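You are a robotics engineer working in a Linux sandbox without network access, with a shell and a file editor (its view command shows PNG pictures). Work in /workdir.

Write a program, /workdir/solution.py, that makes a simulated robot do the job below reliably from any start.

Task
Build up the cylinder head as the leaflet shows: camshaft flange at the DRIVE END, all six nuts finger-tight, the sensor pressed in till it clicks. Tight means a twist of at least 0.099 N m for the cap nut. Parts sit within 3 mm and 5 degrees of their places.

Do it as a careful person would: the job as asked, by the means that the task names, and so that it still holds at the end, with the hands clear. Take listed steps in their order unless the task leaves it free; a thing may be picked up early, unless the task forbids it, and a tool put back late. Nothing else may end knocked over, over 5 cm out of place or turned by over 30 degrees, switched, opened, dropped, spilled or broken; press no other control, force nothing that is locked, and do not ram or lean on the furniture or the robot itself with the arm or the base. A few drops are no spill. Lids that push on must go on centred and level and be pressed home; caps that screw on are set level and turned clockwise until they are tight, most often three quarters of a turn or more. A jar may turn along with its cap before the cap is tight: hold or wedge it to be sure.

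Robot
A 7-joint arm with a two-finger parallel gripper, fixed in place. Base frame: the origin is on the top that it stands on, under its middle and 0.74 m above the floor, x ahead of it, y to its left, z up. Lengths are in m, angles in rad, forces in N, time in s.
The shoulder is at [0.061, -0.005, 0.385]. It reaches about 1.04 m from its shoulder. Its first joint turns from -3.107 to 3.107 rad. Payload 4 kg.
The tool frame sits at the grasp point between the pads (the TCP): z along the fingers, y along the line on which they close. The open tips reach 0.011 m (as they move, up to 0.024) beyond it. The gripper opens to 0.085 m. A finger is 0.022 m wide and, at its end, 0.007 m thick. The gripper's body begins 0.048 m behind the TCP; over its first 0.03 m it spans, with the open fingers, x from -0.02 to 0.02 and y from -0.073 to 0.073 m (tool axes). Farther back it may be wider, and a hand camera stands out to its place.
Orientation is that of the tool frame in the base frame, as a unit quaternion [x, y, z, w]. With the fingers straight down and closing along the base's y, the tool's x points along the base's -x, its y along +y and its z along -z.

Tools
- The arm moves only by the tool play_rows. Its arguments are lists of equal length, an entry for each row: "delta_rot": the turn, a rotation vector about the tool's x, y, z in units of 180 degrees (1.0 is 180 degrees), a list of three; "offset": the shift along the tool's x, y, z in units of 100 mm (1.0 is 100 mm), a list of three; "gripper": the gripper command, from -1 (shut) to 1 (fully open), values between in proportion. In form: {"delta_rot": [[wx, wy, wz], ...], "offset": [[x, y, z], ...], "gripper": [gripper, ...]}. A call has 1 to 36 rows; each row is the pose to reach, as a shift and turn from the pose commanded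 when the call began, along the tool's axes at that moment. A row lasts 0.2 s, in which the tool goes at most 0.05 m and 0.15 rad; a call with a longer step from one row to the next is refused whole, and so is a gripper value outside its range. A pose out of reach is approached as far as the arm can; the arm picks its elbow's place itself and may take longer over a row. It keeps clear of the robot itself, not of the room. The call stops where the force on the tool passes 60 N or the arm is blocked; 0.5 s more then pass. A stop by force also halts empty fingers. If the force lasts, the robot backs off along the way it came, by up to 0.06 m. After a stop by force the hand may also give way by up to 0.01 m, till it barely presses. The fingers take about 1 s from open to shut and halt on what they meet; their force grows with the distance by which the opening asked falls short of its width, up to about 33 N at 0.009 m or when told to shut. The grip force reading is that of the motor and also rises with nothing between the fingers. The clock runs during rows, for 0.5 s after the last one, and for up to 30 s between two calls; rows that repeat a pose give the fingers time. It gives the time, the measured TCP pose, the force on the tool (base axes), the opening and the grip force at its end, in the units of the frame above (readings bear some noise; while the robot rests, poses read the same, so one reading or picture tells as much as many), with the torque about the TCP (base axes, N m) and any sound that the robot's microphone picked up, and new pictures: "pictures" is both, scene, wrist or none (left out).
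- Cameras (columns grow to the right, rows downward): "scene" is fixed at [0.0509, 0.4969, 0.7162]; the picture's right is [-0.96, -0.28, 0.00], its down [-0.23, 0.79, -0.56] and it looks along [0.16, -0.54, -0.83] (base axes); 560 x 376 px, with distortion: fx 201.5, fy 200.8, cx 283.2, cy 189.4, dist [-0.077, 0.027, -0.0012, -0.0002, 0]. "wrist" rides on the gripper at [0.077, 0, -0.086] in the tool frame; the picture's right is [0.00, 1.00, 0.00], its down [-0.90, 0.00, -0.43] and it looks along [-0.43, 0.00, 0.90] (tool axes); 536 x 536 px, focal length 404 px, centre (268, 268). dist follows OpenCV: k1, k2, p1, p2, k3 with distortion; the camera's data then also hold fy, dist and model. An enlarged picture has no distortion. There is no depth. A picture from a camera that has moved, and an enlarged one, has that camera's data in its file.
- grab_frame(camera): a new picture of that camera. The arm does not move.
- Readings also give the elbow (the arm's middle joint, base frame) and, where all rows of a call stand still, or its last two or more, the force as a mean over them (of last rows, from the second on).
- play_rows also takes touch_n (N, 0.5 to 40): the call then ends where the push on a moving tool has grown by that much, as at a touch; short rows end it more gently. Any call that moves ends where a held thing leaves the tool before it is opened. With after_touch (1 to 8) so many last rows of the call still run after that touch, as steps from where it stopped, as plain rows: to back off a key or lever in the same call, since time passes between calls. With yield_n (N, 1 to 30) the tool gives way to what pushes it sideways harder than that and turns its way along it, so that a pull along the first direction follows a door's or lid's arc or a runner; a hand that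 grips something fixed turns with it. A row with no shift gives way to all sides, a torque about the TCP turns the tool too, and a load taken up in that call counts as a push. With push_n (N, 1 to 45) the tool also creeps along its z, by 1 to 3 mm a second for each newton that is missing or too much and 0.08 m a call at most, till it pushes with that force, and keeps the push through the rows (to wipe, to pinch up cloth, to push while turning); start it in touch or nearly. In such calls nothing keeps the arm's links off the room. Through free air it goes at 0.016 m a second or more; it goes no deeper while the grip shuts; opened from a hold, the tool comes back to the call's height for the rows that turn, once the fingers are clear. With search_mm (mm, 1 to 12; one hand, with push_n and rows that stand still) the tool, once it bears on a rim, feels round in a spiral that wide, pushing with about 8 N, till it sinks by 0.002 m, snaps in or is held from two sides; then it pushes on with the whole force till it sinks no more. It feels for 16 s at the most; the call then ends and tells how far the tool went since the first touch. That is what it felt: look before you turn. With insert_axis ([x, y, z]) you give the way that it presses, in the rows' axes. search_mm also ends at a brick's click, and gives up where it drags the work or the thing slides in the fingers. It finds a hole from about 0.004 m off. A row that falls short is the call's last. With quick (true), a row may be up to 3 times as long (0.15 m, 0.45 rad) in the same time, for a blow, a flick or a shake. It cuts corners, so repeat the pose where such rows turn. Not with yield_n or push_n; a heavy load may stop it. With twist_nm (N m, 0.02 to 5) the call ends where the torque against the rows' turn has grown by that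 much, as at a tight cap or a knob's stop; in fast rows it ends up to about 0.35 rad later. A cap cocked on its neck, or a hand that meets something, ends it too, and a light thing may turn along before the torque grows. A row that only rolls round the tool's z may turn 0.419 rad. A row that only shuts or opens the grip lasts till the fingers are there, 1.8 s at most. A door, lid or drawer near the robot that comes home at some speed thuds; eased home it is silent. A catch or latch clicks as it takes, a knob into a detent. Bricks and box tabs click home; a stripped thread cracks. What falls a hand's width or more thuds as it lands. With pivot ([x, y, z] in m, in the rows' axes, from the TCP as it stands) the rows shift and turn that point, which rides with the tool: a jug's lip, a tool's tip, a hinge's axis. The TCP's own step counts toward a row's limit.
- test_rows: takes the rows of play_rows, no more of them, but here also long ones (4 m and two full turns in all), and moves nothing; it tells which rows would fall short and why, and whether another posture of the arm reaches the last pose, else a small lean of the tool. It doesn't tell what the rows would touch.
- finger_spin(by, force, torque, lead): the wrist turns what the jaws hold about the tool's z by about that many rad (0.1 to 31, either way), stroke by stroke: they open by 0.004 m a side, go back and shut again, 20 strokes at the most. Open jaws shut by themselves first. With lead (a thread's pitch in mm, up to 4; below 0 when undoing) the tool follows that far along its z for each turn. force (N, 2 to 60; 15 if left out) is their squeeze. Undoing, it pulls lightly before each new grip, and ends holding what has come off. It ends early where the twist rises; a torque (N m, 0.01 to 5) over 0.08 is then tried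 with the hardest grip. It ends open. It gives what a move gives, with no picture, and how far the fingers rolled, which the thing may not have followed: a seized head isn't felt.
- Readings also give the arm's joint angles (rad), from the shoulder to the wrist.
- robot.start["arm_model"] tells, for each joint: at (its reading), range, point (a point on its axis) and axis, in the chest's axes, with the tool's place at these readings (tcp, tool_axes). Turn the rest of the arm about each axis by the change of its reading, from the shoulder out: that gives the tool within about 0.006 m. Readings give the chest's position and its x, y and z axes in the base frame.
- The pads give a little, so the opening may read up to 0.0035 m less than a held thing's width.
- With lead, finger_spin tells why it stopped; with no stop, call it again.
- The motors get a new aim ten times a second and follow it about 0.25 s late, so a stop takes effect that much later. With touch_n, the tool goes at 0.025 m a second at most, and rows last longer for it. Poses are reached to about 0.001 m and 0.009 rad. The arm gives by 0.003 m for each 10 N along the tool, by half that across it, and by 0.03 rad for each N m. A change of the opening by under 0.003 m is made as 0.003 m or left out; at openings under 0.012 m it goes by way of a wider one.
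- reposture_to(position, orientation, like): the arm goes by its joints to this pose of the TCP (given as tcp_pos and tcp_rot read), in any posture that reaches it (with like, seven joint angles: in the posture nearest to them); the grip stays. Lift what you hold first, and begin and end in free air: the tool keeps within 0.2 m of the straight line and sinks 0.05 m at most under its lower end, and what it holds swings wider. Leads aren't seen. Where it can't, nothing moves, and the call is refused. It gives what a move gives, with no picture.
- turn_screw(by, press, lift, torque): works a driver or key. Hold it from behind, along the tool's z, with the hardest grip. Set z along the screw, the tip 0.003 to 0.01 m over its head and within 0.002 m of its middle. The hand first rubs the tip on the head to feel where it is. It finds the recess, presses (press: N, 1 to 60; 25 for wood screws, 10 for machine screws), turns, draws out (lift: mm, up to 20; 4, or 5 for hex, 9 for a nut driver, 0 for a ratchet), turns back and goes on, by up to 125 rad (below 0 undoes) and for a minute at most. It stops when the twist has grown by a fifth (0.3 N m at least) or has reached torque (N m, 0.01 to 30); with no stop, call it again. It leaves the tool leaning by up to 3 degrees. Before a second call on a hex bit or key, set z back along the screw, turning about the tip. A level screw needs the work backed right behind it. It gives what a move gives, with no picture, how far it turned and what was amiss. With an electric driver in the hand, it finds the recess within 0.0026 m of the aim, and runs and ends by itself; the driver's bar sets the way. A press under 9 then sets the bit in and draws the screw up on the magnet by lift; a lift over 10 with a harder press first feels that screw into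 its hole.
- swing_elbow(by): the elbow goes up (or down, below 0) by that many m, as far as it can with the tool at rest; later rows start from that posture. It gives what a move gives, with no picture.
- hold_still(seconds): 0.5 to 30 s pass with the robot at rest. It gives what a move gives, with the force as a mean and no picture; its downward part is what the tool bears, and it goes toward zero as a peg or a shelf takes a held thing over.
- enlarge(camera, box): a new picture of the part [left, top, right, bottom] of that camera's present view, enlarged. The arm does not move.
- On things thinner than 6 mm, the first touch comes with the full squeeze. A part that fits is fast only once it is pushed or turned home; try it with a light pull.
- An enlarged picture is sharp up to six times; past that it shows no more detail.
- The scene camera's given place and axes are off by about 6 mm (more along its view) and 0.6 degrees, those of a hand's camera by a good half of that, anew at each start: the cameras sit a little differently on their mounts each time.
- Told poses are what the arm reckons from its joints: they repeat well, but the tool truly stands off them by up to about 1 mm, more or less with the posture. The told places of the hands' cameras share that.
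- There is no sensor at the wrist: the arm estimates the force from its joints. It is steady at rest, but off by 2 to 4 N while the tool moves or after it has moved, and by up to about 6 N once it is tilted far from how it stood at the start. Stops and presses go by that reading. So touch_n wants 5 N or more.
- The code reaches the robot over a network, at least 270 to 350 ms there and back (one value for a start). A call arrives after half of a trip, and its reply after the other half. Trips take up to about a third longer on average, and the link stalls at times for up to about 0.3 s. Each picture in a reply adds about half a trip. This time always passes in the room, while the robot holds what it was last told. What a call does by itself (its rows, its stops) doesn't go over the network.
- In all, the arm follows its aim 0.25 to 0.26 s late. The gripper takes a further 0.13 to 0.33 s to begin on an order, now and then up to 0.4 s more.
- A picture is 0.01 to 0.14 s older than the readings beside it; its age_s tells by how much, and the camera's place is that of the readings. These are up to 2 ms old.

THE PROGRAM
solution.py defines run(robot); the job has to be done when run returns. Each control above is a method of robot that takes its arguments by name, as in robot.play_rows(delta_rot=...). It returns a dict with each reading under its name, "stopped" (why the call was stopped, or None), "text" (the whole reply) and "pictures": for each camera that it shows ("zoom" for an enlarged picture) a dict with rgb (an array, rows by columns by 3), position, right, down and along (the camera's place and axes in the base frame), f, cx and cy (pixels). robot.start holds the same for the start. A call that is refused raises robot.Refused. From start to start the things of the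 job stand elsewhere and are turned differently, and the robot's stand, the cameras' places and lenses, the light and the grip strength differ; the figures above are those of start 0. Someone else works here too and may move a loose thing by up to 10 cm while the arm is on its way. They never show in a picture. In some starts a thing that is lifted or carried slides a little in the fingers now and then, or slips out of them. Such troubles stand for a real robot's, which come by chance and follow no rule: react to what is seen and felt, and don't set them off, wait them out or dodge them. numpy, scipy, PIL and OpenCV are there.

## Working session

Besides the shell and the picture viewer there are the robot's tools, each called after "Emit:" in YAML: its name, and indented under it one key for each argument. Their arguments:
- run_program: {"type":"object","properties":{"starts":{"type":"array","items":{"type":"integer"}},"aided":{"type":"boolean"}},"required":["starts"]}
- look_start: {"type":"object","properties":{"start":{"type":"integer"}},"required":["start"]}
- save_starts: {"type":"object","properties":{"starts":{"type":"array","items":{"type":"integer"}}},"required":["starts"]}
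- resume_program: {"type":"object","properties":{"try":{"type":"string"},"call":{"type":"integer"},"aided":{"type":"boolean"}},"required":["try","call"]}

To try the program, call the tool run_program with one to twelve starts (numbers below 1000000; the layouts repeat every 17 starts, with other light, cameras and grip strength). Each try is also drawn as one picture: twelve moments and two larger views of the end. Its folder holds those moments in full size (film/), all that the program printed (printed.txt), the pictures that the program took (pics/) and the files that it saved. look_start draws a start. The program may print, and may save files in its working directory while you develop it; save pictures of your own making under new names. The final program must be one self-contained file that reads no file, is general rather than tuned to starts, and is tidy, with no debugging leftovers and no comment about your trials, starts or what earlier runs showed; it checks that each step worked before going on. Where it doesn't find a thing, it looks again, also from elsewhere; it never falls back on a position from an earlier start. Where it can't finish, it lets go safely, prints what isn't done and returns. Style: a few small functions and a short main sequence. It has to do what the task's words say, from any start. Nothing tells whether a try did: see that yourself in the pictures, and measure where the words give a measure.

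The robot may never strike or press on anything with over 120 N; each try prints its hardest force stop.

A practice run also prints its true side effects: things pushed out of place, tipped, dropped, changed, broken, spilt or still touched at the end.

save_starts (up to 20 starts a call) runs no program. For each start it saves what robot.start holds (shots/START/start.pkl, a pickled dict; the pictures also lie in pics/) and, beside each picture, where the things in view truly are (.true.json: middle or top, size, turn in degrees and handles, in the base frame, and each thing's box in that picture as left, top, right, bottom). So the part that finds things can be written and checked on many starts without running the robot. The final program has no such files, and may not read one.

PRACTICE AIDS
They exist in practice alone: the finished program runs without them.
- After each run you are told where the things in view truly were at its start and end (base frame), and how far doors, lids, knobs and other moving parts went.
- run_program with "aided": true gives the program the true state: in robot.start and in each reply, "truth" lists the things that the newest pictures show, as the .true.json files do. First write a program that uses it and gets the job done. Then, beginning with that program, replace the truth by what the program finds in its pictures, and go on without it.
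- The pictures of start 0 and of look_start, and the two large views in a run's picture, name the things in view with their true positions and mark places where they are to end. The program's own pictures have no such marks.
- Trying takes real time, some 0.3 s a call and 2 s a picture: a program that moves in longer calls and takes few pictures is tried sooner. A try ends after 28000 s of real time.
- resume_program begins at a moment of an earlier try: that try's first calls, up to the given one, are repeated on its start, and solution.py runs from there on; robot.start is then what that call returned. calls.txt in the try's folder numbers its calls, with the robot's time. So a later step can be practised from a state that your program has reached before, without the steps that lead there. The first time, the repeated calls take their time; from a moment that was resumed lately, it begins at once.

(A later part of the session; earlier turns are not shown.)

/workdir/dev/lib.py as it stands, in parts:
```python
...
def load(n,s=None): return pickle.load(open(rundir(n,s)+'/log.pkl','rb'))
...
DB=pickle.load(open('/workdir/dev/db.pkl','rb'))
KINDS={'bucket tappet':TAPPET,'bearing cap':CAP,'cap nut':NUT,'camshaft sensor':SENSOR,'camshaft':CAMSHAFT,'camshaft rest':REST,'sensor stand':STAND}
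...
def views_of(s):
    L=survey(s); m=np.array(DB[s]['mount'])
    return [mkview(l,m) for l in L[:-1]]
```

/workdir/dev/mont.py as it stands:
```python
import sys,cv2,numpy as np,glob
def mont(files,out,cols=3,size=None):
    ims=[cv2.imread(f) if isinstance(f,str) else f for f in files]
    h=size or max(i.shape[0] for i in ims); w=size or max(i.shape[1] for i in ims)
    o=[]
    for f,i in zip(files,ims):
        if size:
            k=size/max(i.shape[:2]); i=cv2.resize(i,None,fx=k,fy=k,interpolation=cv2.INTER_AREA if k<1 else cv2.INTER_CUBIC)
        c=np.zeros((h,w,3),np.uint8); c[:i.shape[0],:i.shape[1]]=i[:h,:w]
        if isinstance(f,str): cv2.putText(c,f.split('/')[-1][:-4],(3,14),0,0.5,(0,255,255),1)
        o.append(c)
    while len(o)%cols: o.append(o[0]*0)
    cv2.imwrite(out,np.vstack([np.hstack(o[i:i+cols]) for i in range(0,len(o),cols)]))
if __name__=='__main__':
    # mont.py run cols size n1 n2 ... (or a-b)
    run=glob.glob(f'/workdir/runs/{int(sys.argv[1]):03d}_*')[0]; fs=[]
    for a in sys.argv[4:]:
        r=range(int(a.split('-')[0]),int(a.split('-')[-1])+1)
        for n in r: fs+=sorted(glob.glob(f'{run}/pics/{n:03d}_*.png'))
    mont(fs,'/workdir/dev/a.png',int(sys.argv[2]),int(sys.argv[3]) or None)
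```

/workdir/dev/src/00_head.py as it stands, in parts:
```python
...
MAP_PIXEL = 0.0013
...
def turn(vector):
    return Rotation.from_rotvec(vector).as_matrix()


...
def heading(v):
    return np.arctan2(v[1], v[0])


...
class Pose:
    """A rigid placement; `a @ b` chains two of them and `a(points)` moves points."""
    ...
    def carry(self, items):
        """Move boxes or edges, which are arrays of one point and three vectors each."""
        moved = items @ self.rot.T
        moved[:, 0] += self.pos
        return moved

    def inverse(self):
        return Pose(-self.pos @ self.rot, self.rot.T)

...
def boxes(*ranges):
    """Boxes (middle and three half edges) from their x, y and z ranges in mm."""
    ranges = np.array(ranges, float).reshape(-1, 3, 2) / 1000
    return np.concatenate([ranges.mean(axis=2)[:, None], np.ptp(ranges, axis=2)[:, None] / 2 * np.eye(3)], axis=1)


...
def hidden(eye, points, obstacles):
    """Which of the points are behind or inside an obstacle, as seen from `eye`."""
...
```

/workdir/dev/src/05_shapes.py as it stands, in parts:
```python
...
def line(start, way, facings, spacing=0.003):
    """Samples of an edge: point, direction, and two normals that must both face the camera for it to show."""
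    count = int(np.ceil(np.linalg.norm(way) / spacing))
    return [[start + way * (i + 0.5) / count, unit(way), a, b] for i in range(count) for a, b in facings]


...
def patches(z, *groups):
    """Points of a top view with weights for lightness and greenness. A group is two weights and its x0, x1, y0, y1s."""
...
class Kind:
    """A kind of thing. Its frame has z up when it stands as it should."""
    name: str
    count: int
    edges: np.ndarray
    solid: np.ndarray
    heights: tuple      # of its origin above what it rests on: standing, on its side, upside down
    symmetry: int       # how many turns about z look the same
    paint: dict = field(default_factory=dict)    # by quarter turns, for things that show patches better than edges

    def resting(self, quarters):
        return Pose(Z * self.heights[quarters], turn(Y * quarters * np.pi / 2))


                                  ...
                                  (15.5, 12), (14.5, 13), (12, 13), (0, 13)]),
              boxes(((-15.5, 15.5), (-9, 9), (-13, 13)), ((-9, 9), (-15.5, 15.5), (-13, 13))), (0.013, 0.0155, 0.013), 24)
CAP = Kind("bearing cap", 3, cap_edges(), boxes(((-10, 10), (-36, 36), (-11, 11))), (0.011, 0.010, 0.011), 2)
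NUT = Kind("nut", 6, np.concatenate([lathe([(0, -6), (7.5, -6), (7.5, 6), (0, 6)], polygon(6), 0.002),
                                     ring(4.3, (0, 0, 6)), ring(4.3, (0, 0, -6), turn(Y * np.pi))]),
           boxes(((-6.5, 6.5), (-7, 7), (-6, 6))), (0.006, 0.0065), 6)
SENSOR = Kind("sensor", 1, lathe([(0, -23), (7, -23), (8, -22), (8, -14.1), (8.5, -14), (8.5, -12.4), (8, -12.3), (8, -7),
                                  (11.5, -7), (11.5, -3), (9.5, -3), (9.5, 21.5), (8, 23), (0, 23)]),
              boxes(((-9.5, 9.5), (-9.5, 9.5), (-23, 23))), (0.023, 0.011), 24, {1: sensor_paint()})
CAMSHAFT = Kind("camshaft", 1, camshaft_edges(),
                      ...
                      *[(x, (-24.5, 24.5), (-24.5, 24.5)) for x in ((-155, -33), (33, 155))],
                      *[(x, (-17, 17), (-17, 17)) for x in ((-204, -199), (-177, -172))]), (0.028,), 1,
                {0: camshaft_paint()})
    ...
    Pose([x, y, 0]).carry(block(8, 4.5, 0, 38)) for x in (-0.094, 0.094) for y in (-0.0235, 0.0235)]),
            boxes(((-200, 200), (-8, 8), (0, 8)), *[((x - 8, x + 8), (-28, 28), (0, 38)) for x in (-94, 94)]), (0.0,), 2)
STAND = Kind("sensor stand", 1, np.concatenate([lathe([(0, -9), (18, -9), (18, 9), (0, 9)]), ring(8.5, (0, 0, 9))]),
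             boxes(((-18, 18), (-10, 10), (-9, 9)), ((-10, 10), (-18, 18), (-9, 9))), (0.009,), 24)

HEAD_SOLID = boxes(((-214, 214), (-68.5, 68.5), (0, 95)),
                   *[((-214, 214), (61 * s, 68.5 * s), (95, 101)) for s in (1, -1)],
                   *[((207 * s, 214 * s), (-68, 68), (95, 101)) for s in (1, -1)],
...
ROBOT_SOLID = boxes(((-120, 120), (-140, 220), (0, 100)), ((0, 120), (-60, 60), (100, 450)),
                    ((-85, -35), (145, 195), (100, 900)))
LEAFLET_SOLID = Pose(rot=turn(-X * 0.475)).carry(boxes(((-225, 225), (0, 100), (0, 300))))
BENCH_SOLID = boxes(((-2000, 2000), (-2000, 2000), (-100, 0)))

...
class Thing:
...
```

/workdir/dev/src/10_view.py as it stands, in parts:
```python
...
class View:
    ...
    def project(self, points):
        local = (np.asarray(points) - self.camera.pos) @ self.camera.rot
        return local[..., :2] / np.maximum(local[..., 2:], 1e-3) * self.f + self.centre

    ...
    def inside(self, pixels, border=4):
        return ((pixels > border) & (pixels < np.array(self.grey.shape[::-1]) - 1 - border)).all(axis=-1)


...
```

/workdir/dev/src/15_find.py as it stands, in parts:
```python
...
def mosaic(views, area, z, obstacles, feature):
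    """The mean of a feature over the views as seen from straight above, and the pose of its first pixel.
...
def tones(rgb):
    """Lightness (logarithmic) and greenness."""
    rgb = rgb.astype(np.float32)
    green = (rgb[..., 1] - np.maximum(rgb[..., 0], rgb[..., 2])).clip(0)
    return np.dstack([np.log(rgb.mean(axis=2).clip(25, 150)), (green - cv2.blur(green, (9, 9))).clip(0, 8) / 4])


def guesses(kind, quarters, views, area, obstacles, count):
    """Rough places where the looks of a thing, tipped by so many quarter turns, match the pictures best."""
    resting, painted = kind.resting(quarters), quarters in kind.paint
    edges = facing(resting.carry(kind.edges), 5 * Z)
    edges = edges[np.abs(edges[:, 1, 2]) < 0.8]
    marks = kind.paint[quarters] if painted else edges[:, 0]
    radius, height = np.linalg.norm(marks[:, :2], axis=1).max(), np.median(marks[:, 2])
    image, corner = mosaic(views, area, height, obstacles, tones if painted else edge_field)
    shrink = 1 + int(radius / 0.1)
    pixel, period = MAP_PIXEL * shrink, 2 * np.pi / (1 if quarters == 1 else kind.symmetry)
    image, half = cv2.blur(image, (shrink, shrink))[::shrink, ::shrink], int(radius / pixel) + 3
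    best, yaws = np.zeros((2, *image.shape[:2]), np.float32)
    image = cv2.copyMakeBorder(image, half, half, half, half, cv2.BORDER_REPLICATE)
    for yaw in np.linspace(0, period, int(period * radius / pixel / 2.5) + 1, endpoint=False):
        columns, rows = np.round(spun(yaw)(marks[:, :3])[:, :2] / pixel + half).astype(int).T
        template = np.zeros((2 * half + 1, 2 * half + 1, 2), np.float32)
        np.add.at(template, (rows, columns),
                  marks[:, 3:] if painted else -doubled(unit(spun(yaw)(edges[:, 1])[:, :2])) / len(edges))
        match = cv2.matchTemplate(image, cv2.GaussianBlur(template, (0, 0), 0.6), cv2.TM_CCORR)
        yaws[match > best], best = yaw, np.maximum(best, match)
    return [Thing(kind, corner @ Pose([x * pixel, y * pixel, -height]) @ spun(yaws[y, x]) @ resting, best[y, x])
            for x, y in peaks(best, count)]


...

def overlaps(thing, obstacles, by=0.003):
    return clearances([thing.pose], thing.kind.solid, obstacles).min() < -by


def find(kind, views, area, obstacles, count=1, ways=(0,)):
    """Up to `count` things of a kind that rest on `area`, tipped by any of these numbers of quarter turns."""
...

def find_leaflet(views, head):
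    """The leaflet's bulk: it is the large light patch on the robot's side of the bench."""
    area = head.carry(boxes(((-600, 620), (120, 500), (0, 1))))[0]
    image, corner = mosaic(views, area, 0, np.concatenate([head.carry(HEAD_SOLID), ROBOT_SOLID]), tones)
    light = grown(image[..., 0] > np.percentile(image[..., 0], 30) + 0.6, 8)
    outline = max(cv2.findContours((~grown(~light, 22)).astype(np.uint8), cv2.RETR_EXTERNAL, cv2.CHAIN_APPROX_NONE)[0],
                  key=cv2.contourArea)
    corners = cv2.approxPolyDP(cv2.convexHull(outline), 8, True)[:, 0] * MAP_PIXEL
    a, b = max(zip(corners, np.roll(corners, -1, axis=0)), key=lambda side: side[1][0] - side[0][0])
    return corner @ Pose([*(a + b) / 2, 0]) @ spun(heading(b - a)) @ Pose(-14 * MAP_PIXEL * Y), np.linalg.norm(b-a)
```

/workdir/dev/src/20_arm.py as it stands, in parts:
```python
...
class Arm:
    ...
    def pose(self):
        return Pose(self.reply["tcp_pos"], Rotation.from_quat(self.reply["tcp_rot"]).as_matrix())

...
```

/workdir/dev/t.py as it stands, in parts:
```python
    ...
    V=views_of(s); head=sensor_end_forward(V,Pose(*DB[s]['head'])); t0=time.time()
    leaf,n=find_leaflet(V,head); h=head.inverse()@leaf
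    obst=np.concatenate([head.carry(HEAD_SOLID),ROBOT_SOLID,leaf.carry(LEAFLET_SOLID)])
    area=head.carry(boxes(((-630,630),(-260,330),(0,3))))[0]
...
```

```bash
cd /workdir && python3 - <<'E'
p='/workdir/dev/src/15_find.py'; s=open(p).read()
s=s[:s.index('def find_leaflet')]
s=s.replace('by=0.003','by=0.009').replace('clip(25, 150)','clip(25, 200)')
open(p,'w').write(s)
p='/workdir/dev/src/05_shapes.py'; s=open(p).read()
s=s.replace('''LEAFLET_SOLID = Pose(rot=turn(-X * 0.475)).carry(boxes(((-225, 225), (0, 100), (0, 300))))
''','')
s=s.replace('''
HEAD_SOLID =''','''LEAFLET = Kind("leaflet", 1, np.array(line(-0.21 * X, 0.42 * X, [(Z, Z)], 0.01)),
               Pose(rot=turn(-X * 0.475)).carry(boxes(((-225, 225), (0, 100), (0, 300)))), (0.0,), 1,
               {0: patches(0, (0.8, 0, [(-210, 210, 1, 9)]), (-0.8, 0, [(-210, 210, -16, -8)]),
                           (0.2, 0, [(-205, -180, 1, 15), (180, 205, 1, 15)]), (-0.2, 0, [(-245, -220, 1, 15), (220, 245, 1, 15)]))})

HEAD_SOLID =''')
open(p,'w').write(s)
p='/workdir/dev/t.py'; s=open(p).read()
s=s.replace('''leaf,n=find_leaflet(V,head); h=head.inverse()@leaf''','''LF=find(LEAFLET,V,head.carry(boxes(((-600,600),(120,450),(0,1))))[0],np.concatenate([head.carry(HEAD_SOLID),ROBOT_SOLID]))
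    leaf=LF[0].pose; n=LF[0].score; h=head.inverse()@leaf''').replace('LEAFLET_SOLID','LEAFLET.solid')
open(p,'w').write(s)
E
(python3 dev/t.py 0 1 2 3 4 5 6 7 8 > /tmp/a.txt 2>&1 & python3 dev/t.py 9 10 11 12 13 14 15 16 > /tmp/b.txt 2>&1; wait; cat /tmp/a.txt /tmp/b.txt); python3 -c "
exec(open('/workdir/dev/lib.py').read())
for s in (4,6,9):
    t=[t for t in DB[s]['T'] if 'leaf' in t['name']][0]; H=Pose(*DB[s]['head']); p=H.inverse()@Pose(t['centre'],turn(Z*np.radians(t['yaw'])))@Pose([0,-0.0965,0]); print(s,p.pos,np.degrees(heading(p.rot[:,0])))"
```

```text
0 leaf[0.119 0.444]-96 1.71 | camsha 1.20>0.00 | sensor 0.64>0.36 | bearin 0.66>0.00 | tappet 0.47>0.28 | nut 0.48>0.35 | sensor 1.70>0.00 12s
1 leaf[0.336 0.256]2 1.50 | camsha 1.26>0.00 | sensor 0.66>0.39 | bearin 0.70>0.00 | tappet 0.56>0.00 | nut 0.52>0.00 | sensor 1.75>0.00 13s
2 leaf[0.25 0.18]-9 1.43 | camsha 1.14>0.00 | sensor 0.65>0.34 | bearin 0.66>0.35 | tappet 0.55>0.00 | nut 0.52>0.00 | sensor 1.04>0.00 13s
3 leaf[0.328 0.268]-0 1.50 | camsha 1.18>0.00 | sensor 0.61>0.35 | bearin 0.67>0.00 | tappet 0.45>0.00 | nut 0.50>0.00 | sensor 1.44>0.94 11s
4 leaf[0.394 0.269]17 0.91 | camsha 1.24>0.00 | sensor 0.64>0.35 | bearin 0.62>0.00 | tappet 0.54>0.00 | nut 0.47>0.25 | sensor 1.41>0.00 13s
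5 leaf[0.336 0.201]-1 1.64 | camsha 1.10>0.00 | sensor 0.64>0.37 | bearin 0.63>0.29 | tappet 0.55>0.00 | nut 0.49>0.25 | sensor 1.50>0.89 13s
6 leaf[-0.007  0.42 ]-90 1.72 | camsha 1.18>0.00 | sensor 0.63>0.36 | bearin 0.63>0.00 | tappet 0.56>0.00 | nut 0.49>0.33 | sensor 1.60>0.98 12s
7 leaf[0.196 0.273]-9 1.71 | camsha 1.14>0.00 | sensor 0.62>0.36 | bearin 0.68>0.00 | tappet 0.55>0.00 | nut 0.47>0.18 | sensor 1.51>0.00 13s
8 leaf[0.355 0.231]-5 1.59 | camsha 1.23>0.00 | sensor 0.65>0.44 | bearin 0.63>0.00 | tappet 0.54>0.00 | nut 0.51>0.00 | sensor 1.29>0.95 11s
9 leaf[0.309 0.258]11 1.57 | camsha 1.27>0.00 | sensor 0.66>0.33 | bearin 0.61>0.30 | tappet 0.56>0.00 | nut 0.56>0.00 | sensor 1.43>0.96 13s
10 leaf[0.172 0.185]-16 1.62 | camsha 1.19>0.00 | sensor 0.64>0.36 | bearin 0.67>0.29 | tappet 0.55>0.00 | nut 0.50>0.27 | sensor 1.50>1.38 12s
11 leaf[0.403 0.177]14 1.42 | camsha 1.19>0.00 | sensor 0.64>0.33 | bearin 0.67>0.00 | tappet 0.50>0.00 | nut 0.56>0.24 | sensor 1.90>0.00 12s
12 leaf[0.25  0.291]-13 1.52 | camsha 1.17>0.00 | sensor 0.64>0.39 | bearin 0.57>0.00 | tappet 0.54>0.00 | nut 0.52>0.00 | sensor 1.31>0.95 12s
Traceback (most recent call last):
  File "/workdir/dev/t.py", line 15, in <module>
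    line_+=f" | {kind.name[:6]} {G[-1].score:.2f}>{F[kind.count].score if len(F)>kind.count else 0:.2f}"+(f' MISS{len(miss)}' if miss else '')
                                 ~^^^^
IndexError: list index out of range
4 [0.254  0.2221 0.1329] 15.009053491789171
6 [0.2045 0.1933 0.133 ] -2.0372705123392327
9 [0.3016 0.2517 0.1329] 10.017775894788837
```

```bash
cd /workdir && python3 - <<'E'
p='/workdir/dev/src/15_find.py'; s=open(p).read()
s=s.replace("2 * np.pi / (1 if quarters == 1 else kind.symmetry)","2 * np.pi if quarters == 1 else kind.yaw_span")
s=s.replace("np.linspace(0, period, int(period * radius / pixel / 2.5) + 1, endpoint=False)","np.linspace(-period / 2, period / 2, int(period * radius / pixel / 2.5) + 1, endpoint=False)")
open(p,'w').write(s)
p='/workdir/dev/src/05_shapes.py'; s=open(p).read()
s=s.replace("symmetry: int       # how many turns about z look the same","yaw_span: float     # of the turns about z that have to be told apart")
s=s.replace("0.013), 24)","0.013), 0.0)").replace("0.011), 2)","0.011), np.pi)").replace("0.0065), 6)","0.0065), np.pi / 3)").replace("0.011), 24,","0.011), 0.0,").replace("(0.028,), 1,","(0.028,), 2 * np.pi,").replace("(0.009,), 24)","(0.009,), 0.0)").replace("(0.0,), 2)","(0.0,), np.pi)").replace("(0.0,), 1,","(0.0,), np.pi / 2,")
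open(p,'w').write(s)
p='/workdir/dev/t.py'; s=open(p).read()
s=s.replace('LF=find(LEAFLET,V,','LF=guesses(LEAFLET,0,V,').replace('ROBOT_SOLID]))\n','ROBOT_SOLID]),1)\n')
s=s.replace('        miss=','        if not G: line_+=" | NONE "+kind.name; continue\n        miss=')
open(p,'w').write(s)
E
(python3 dev/t.py 0 4 6 13 > /tmp/a.txt 2>&1 & python3 dev/t.py 14 15 16 2 > /tmp/b.txt 2>&1; wait; cat /tmp/a.txt /tmp/b.txt)
cat > dev/t2.py <<'E'
exec(open('/workdir/dev/lib.py').read())
K={k.name:k for k in list(KINDS.values())}
ims=[]
for s in map(int,sys.argv[1:]):
    V=views_of(s); d=pickle.load(open(f'dev/found{s}.pkl','rb')); head=Pose(*d['head'])
    area=head.carry(boxes(((-630,630),(-260,330),(0,3))))[0]
    im,c=mosaic(V,area,0.017,np.concatenate([head.carry(HEAD_SOLID),ROBOT_SOLID]),lambda r:r.astype(np.float32))
    im=(255*(im[...,::-1].clip(0,255)/255)**0.7).astype(np.uint8).copy()
    for n,p,R,sc in d['things']+[('leaf',*d['leaf'],0)]:
        t=Thing(K.get(n,LEAFLET),Pose(p,R))
        for q in c.inverse()(t.pose.carry(t.kind.edges)[::2,0])[:,:2]/MAP_PIXEL: im[np.clip(int(q[1]),0,im.shape[0]-1),np.clip(int(q[0]),0,im.shape[1]-1)]=(0,0,255) if n!='sensor' else (0,255,0)
    ims.append(im[::-1])
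mont(ims,'dev/a.png',2,None)
E
python3 dev/t2.py 2 10 13 16
```

```text
0 leaf[0.309 0.206]-9 1.04 | camsha 1.20>0.00 | sensor 0.64>0.37 | bearin 0.66>0.00 | tappet 0.48>0.28 | nut 0.49>0.14 | sensor 1.70>0.00 11s
4 leaf[0.254 0.229]16 1.10 | camsha 1.24>0.00 | sensor 0.64>0.35 | bearin 0.62>0.00 | tappet 0.54>0.00 | nut 0.49>0.25 | sensor 1.41>0.00 12s
6 leaf[0.207 0.198]-2 1.03 | camsha 1.18>0.00 | sensor 0.63>0.36 | bearin 0.63>0.00 | tappet 0.56>0.00 | nut 0.47>0.30 | sensor 1.60>0.90 12s
13 leaf[0.336 0.249]-5 1.10 | camsha 1.22>0.00 | sensor 0.44>0.38 | bearin 0.60>0.29 | tappet 0.53>0.00 | nut 0.50>0.00 | NONE sensor 12s
14 leaf[0.379 0.167]-7 1.05 | camsha 1.18>0.00 | sensor 0.64>0.33 | bearin 0.57>0.00 | tappet 0.53>0.00 | nut 0.51>0.00 | sensor 1.34>0.00 11s
15 leaf[0.231 0.237]-16 1.18 | camsha 1.29>0.00 | sensor 0.65>0.39 | bearin 0.64>0.00 | tappet 0.54>0.19 | nut 0.53>0.00 | sensor 1.46>0.00 11s
16 leaf[0.41  0.171]2 0.90 | camsha 1.15>0.00 | sensor 0.63>0.42 | bearin 0.63>0.29 | tappet 0.56>0.32 | nut 0.45>0.00 | sensor 1.28>0.00 12s
2 leaf[0.25  0.182]-9 1.06 | camsha 1.14>0.00 | sensor 0.65>0.34 | bearin 0.66>0.35 | tappet 0.55>0.00 | nut 0.53>0.00 | sensor 1.04>0.00 12s
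```

View /workdir/dev/a.png

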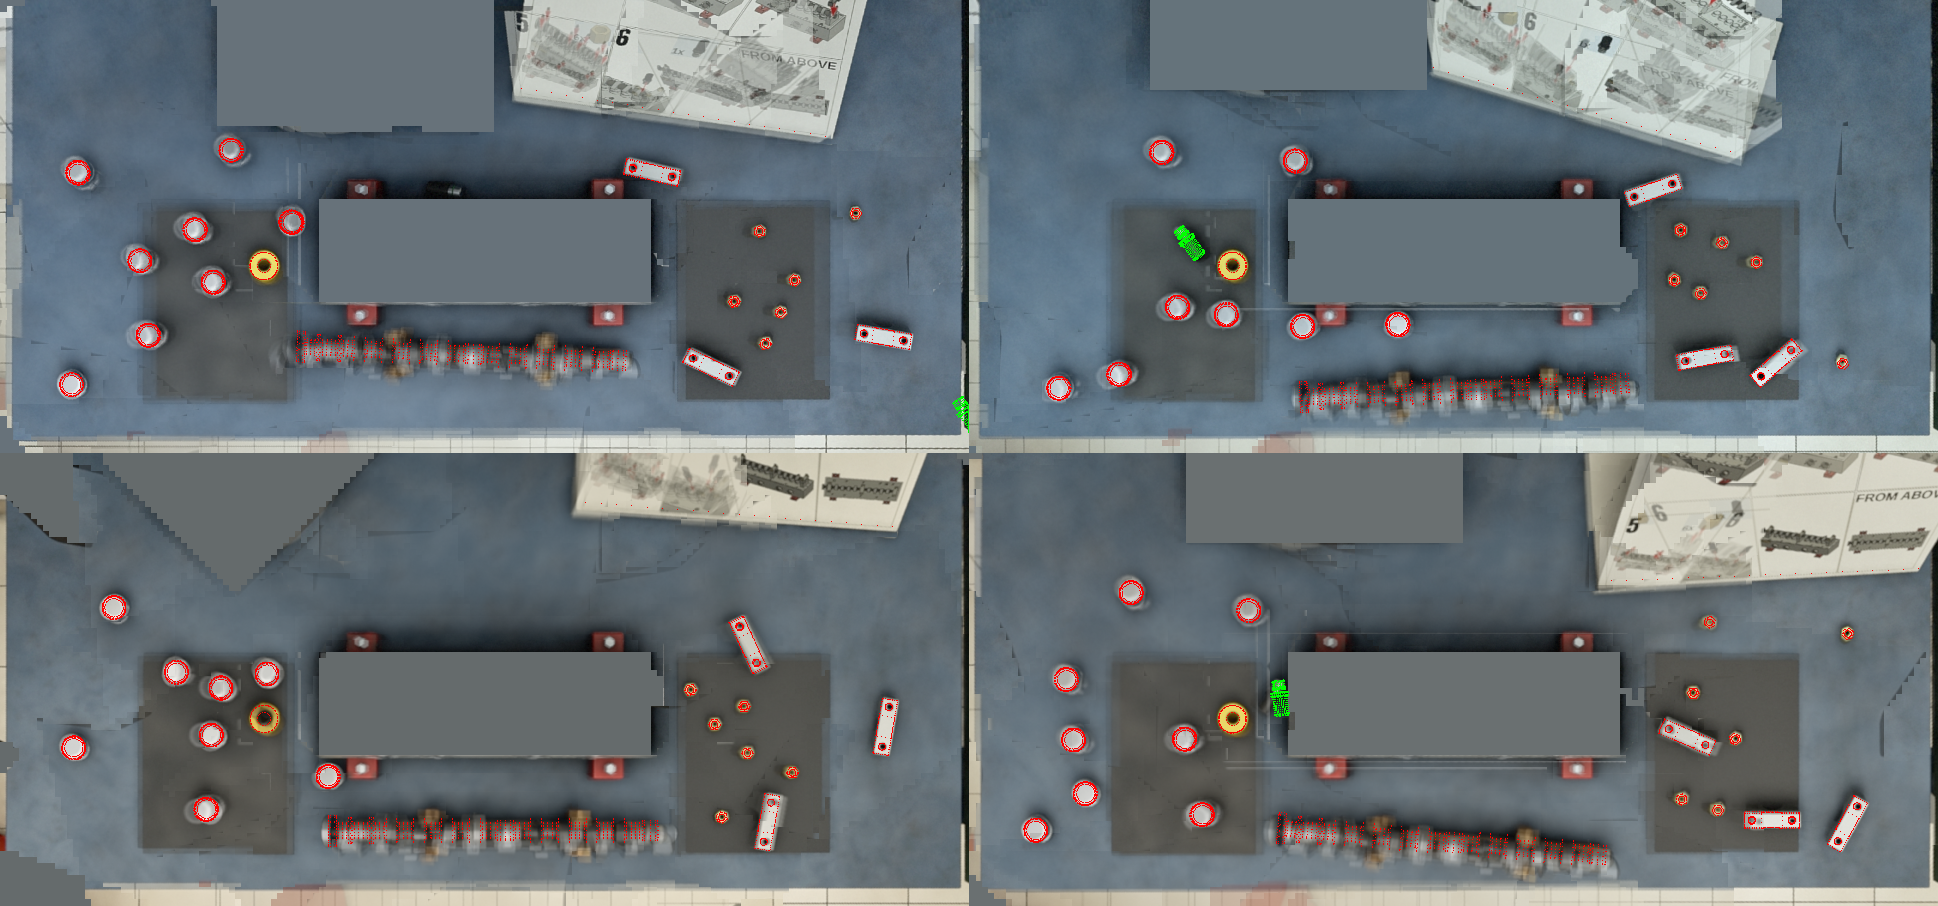

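```bash
cd /workdir && cat > dev/t2.py <<'E'
exec(open('/workdir/dev/lib.py').read())
ims=[]
for s,at in ((13,[-0.286,-0.02,0.02]),(2,[-0.05,0.082,0.011])):
    V=views_of(s); d=pickle.load(open(f'dev/found{s}.pkl','rb')); head=Pose(*d['head']); p=head(at)
    obst=np.concatenate([head.carry(HEAD_SOLID),ROBOT_SOLID])
    vs=[v for v in V if v.inside(v.project(p),20) and not hidden(v.camera.pos,p[None],np.concatenate([obst,v.fingers]))[0]]
    print(len(vs),[head.inverse()(v.camera.pos).round(2) for v in vs])
    for v in (vs*5)[:5]:
        im=cv2.getRectSubPix(v.rgb,(100,100),tuple(v.project(p)))
        ims.append((255*(im[...,::-1]/255.)**0.6).astype(np.uint8))
    print([(n,head.inverse()(p).round(4),sc) for n,p,R,sc in d['things'] if 'stand' in n])
mont(ims,'dev/a.png',5,300)
E
python3 dev/t2.py; grep -o '"name": "[a-z ]*"' shots/13/pics/*.true.json | sort | uniq -c; grep -h -i "sensor" runs/013_start13/printed.txt | head
```

```text
5 [array([-0.08, -0.17,  0.45]), array([-0.3 ,  0.17,  0.43]), array([-0.5 ,  0.05,  0.43]), array([-0.33, -0.13,  0.43]), array([-0.1 , -0.17,  0.43])]
[('sensor stand', array([-0.2868, -0.0168,  0.0085]), np.float64(0.4398026919462866))]
2 [array([0.01, 0.07, 0.38]), array([0.1 , 0.16, 0.42])]
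[('sensor stand', array([-0.287 , -0.0171,  0.0123]), np.float64(0.6508519598965613))]
      3 shots/13/pics/000_scene.true.json:"name": "bearing cap"
      8 shots/13/pics/000_scene.true.json:"name": "bucket tappet"
      1 shots/13/pics/000_scene.true.json:"name": "camshaft"
      4 shots/13/pics/000_scene.true.json:"name": "cap nut"
      3 shots/13/pics/000_wrist.true.json:"name": "bearing cap"
      8 shots/13/pics/000_wrist.true.json:"name": "bucket tappet"
      1 shots/13/pics/000_wrist.true.json:"name": "camshaft"
      4 shots/13/pics/000_wrist.true.json:"name": "cap nut"
```

View /workdir/dev/a.png

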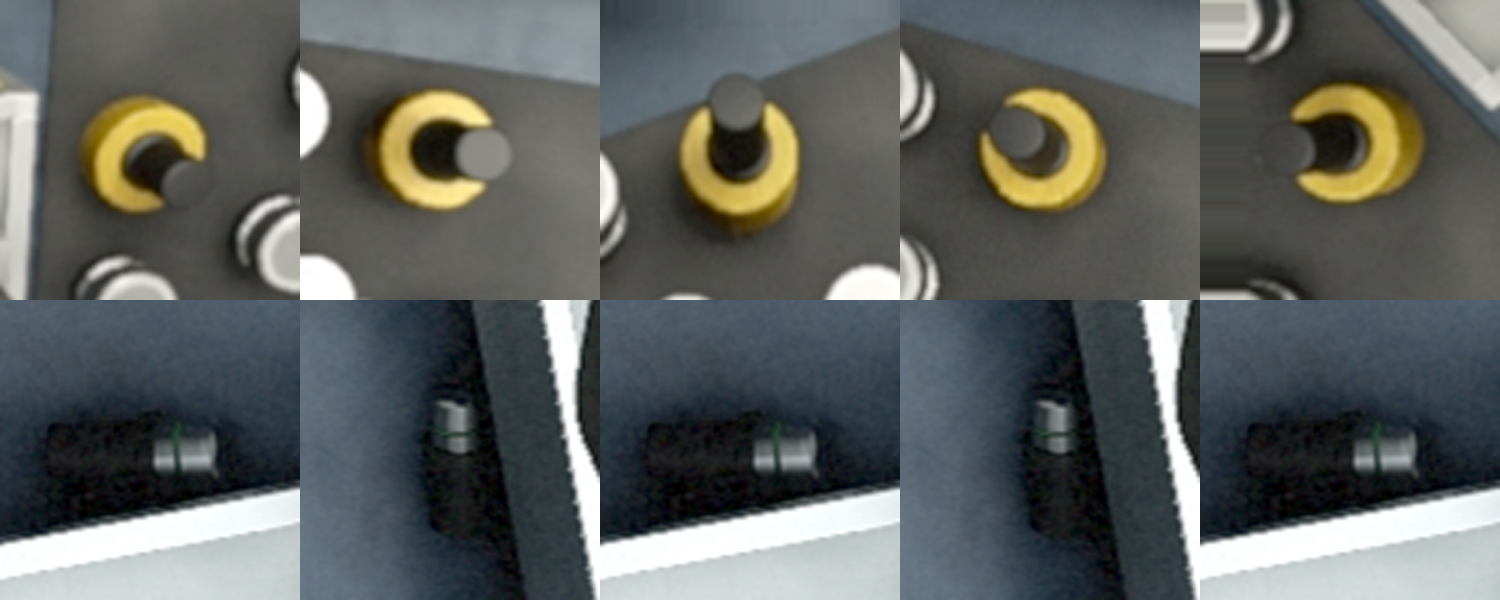

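```bash
cd /workdir
cat runs/01[4-9]*/out.txt runs/02*/out.txt | grep -o "j7=[^ ]* .*" | cut -d' ' -f2- | sed 's/[-0-9.]\+/N/g' | sort | uniq -c | sort -rn | cut -c1-420 | head -24
python3 -c "
import pickle,numpy as np
for s in range(17):
    st=pickle.load(open(f'shots/{s}/start.pkl','rb')); print(s,np.round(st['pictures']['scene']['position'],2),st['tcp_pos'],np.round(st['joint angles'],1))
print(st.keys()); print(st['arm_model']['range'])"
grep -h -B2 "left the tool" runs/0*/out.txt | cut -c1-200
```

```text
    148 
     62 mean force: [N, N, N]
     24 out of reach, approached as far as the arm can: row N (row N: joint N at its end (N is at the shoulder); short by N m and N rad)
     21 stopped in row N: the force on the tool changed by as much as was asked; the commanded pose now lies on the row's line, as far along as the tool got
      4 mean force: [N, N, N] | the tool went since the first touch: [N, N, N] | stopped in row N: it sank and bears again, or is held from two sides; the commanded pose is now the measured one
      3 mean force: [N, N, N] | fingers rolled: N | strokes: N
      2 heard: thud | stopped in row N: the held thing left the tool; the commanded pose is now the measured one
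      1 stopped in row N: the held thing left the tool; the commanded pose is now the measured one
      1 mean force: [N, N, N] | fingers rolled: N | strokes: N | stopped: the twist at the wrist rose to the torque asked for
0 [0.05 0.5  0.72] [0.5088, -0.1212, 0.3407] [ 0.2  0.5  0.8  1.6 -0.4  1.2 -2.5]
1 [0.05 0.65 0.72] [0.4577, 0.2804, 0.4107] [ 0.5  0.4 -0.2  1.3  0.1  1.4  2.4]
2 [0.05 0.65 0.56] [0.1887, 0.4576, 0.3831] [ 1.3  0.4  0.   1.4 -0.   1.3  1.9]
3 [0.05 0.5  0.72] [0.5169, -0.1671, 0.3632] [ 0.1  0.5  0.8  1.4 -0.4  1.3 -2.5]
4 [ 0.4  -0.65  0.72] [0.4464, 0.0779, 0.403] [-0.6  0.4 -1.1  1.6  0.4  1.4  2.6]
5 [0.22 0.65 0.72] [0.3998, 0.1573, 0.3418] [-0.2  0.3 -0.8  1.8  0.3  1.1  2.4]
6 [0.4  0.5  0.72] [0.459, 0.0259, 0.3879] [-0.7  0.4 -1.1  1.6  0.4  1.3  2.7]
7 [0.22 0.5  0.71] [0.4482, 0.2954, 0.3642] [ 0.5  0.5 -0.2  1.4  0.1  1.3  2.4]
8 [0.22 0.5  0.72] [0.4386, -0.145, 0.4032] [ 0.3  0.3  0.9  1.6 -0.3  1.3 -2.5]
9 [0.05 0.65 0.72] [0.4788, 0.2577, 0.365] [ 0.3  0.5 -0.3  1.4  0.2  1.3  2.5]
10 [0.22 0.5  0.72] [0.4266, 0.2031, 0.3535] [ 0.   0.4 -0.7  1.6  0.3  1.2  2.4]
11 [ 0.4  -0.65  0.56] [0.5307, -0.1165, 0.3622] [ 0.3  0.5  0.9  1.4 -0.4  1.4 -2.5]
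12 [ 0.4  -0.5   0.56] [0.4569, 0.1288, 0.337] [-0.3  0.5 -0.9  1.7  0.4  1.2  2.4]
13 [0.4  0.5  0.72] [0.4609, -0.2878, 0.411] [-0.4  0.5  0.4  1.3 -0.2  1.4 -2.4]
14 [ 0.4  -0.5   0.72] [0.5019, 0.0262, 0.327] [-0.6  0.7 -1.2  1.6  0.6  1.3  2.5]
15 [0.4  0.5  0.72] [0.5344, -0.099, 0.342] [ 0.3  0.6  0.9  1.5 -0.5  1.3 -2.5]
16 [0.05 0.5  0.56] [0.2253, 0.4062, 0.3979] [ 1.1  0.3 -0.1  1.5  0.   1.3  1.9]
dict_keys(['stopped', 'text', 'clock', 'tcp_pos', 'tcp_rot', 'wrist_force', 'wrist_torque', 'width', 'grip_force', 'joint angles', 'elbow', 'chest position', 'chest axes', 'pictures', 'arm_model'])
[[-3.05433, 3.05433], [-2.19911, 2.19911], [-3.05433, 3.05433], [0.03491, 2.53073], [-3.05433, 3.05433], [-2.04204, 2.04204], [-3.05433, 3.05433]]
  [19] pic 6 run<run
[0.0, 0.32, -0.03]
  [20] play_rows {'n': 11} t247.3 p[0.3837, 0.1357, 0.2467] H[-24.6, -59.2, 246.7] F[1.7, 0.4, -0.3] w0.0 g18.3 j3=-0.5 j7=0.9 stopped in row 7: the held thing left the tool; the commanded pose is now
--
  [40] play_rows {'n': 1} t293.6 p[0.2959, 0.6386, 0.0282] H[478.3, 28.4, 28.2] F[1.3, 0.9, 2.5] w0.0147 g33.1 j3=-0.3 j7=0.1 mean force: [1.19, 0.87, 2.41]
  [41] pic 14 zoom<run
  [42] play_rows {'n': 22} t296.6 p[0.3285, 0.5624, 0.2469] H[402.1, -4.2, 246.9] F[0.9, 1.0, -0.1] w0.0 g26.7 j3=-0.5 j7=0.2 heard: thud | stopped in row 8: the held thing left the tool; the commande
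--
  [18] play_rows {'n': 1} t490.6 p[0.2962, 0.6378, 0.028] H[477.5, 28.1, 28.0] F[1.9, 1.0, 0.6] w0.0128 g32.8 j3=-0.1 j7=-0.3 mean force: [1.81, 0.97, 0.4]
  [19] pic 7 zoom<run
  [20] play_rows {'n': 22} t494.7 p[0.3883, 0.3879, 0.2453] H[227.6, -63.9, 245.3] F[0.1, 1.0, 1.6] w0.0 g24.3 j3=-0.2 j7=0.3 heard: thud | stopped in row 13: the held thing left the tool; the command
```

```bash
cd /workdir && python3 -c "
import cv2,numpy as np
a=[cv2.imread(f'runs/{r}/film.png') for r in ('012_start6','013_start14')]
print(a[0].shape)
cv2.imwrite('dev/a.png',np.vstack([cv2.resize(x,None,fx=1400/x.shape[1],fy=1400/x.shape[1],interpolation=cv2.INTER_AREA) for x in a]))"; grep -l "stopped" runs/01[0-3]*/out.txt; cat runs/012_start6/printed.txt
```

```text
(1000, 1280, 3)
polar [ 0.0648  0.3998  0.3879 -0.0001 -0.002   3.0788] [-0.702, 0.449, -1.124, 1.614, 0.414, 1.34, 2.662]
rough [0.3249 0.2614 0.    ] 1.5668922494463007
cal [0.3258 0.2603 0.    ] 89.9724735133788 [ 0.0007 -0.0005  0.0083  0.0026 -0.0039 -0.0007] 0.09895209733573651
cal [0.3259 0.2603 0.    ] 90.03727051233923 [ 0.0002 -0.0004  0.0081  0.003  -0.0024 -0.0013] 0.0995094005832381
 real 38
```

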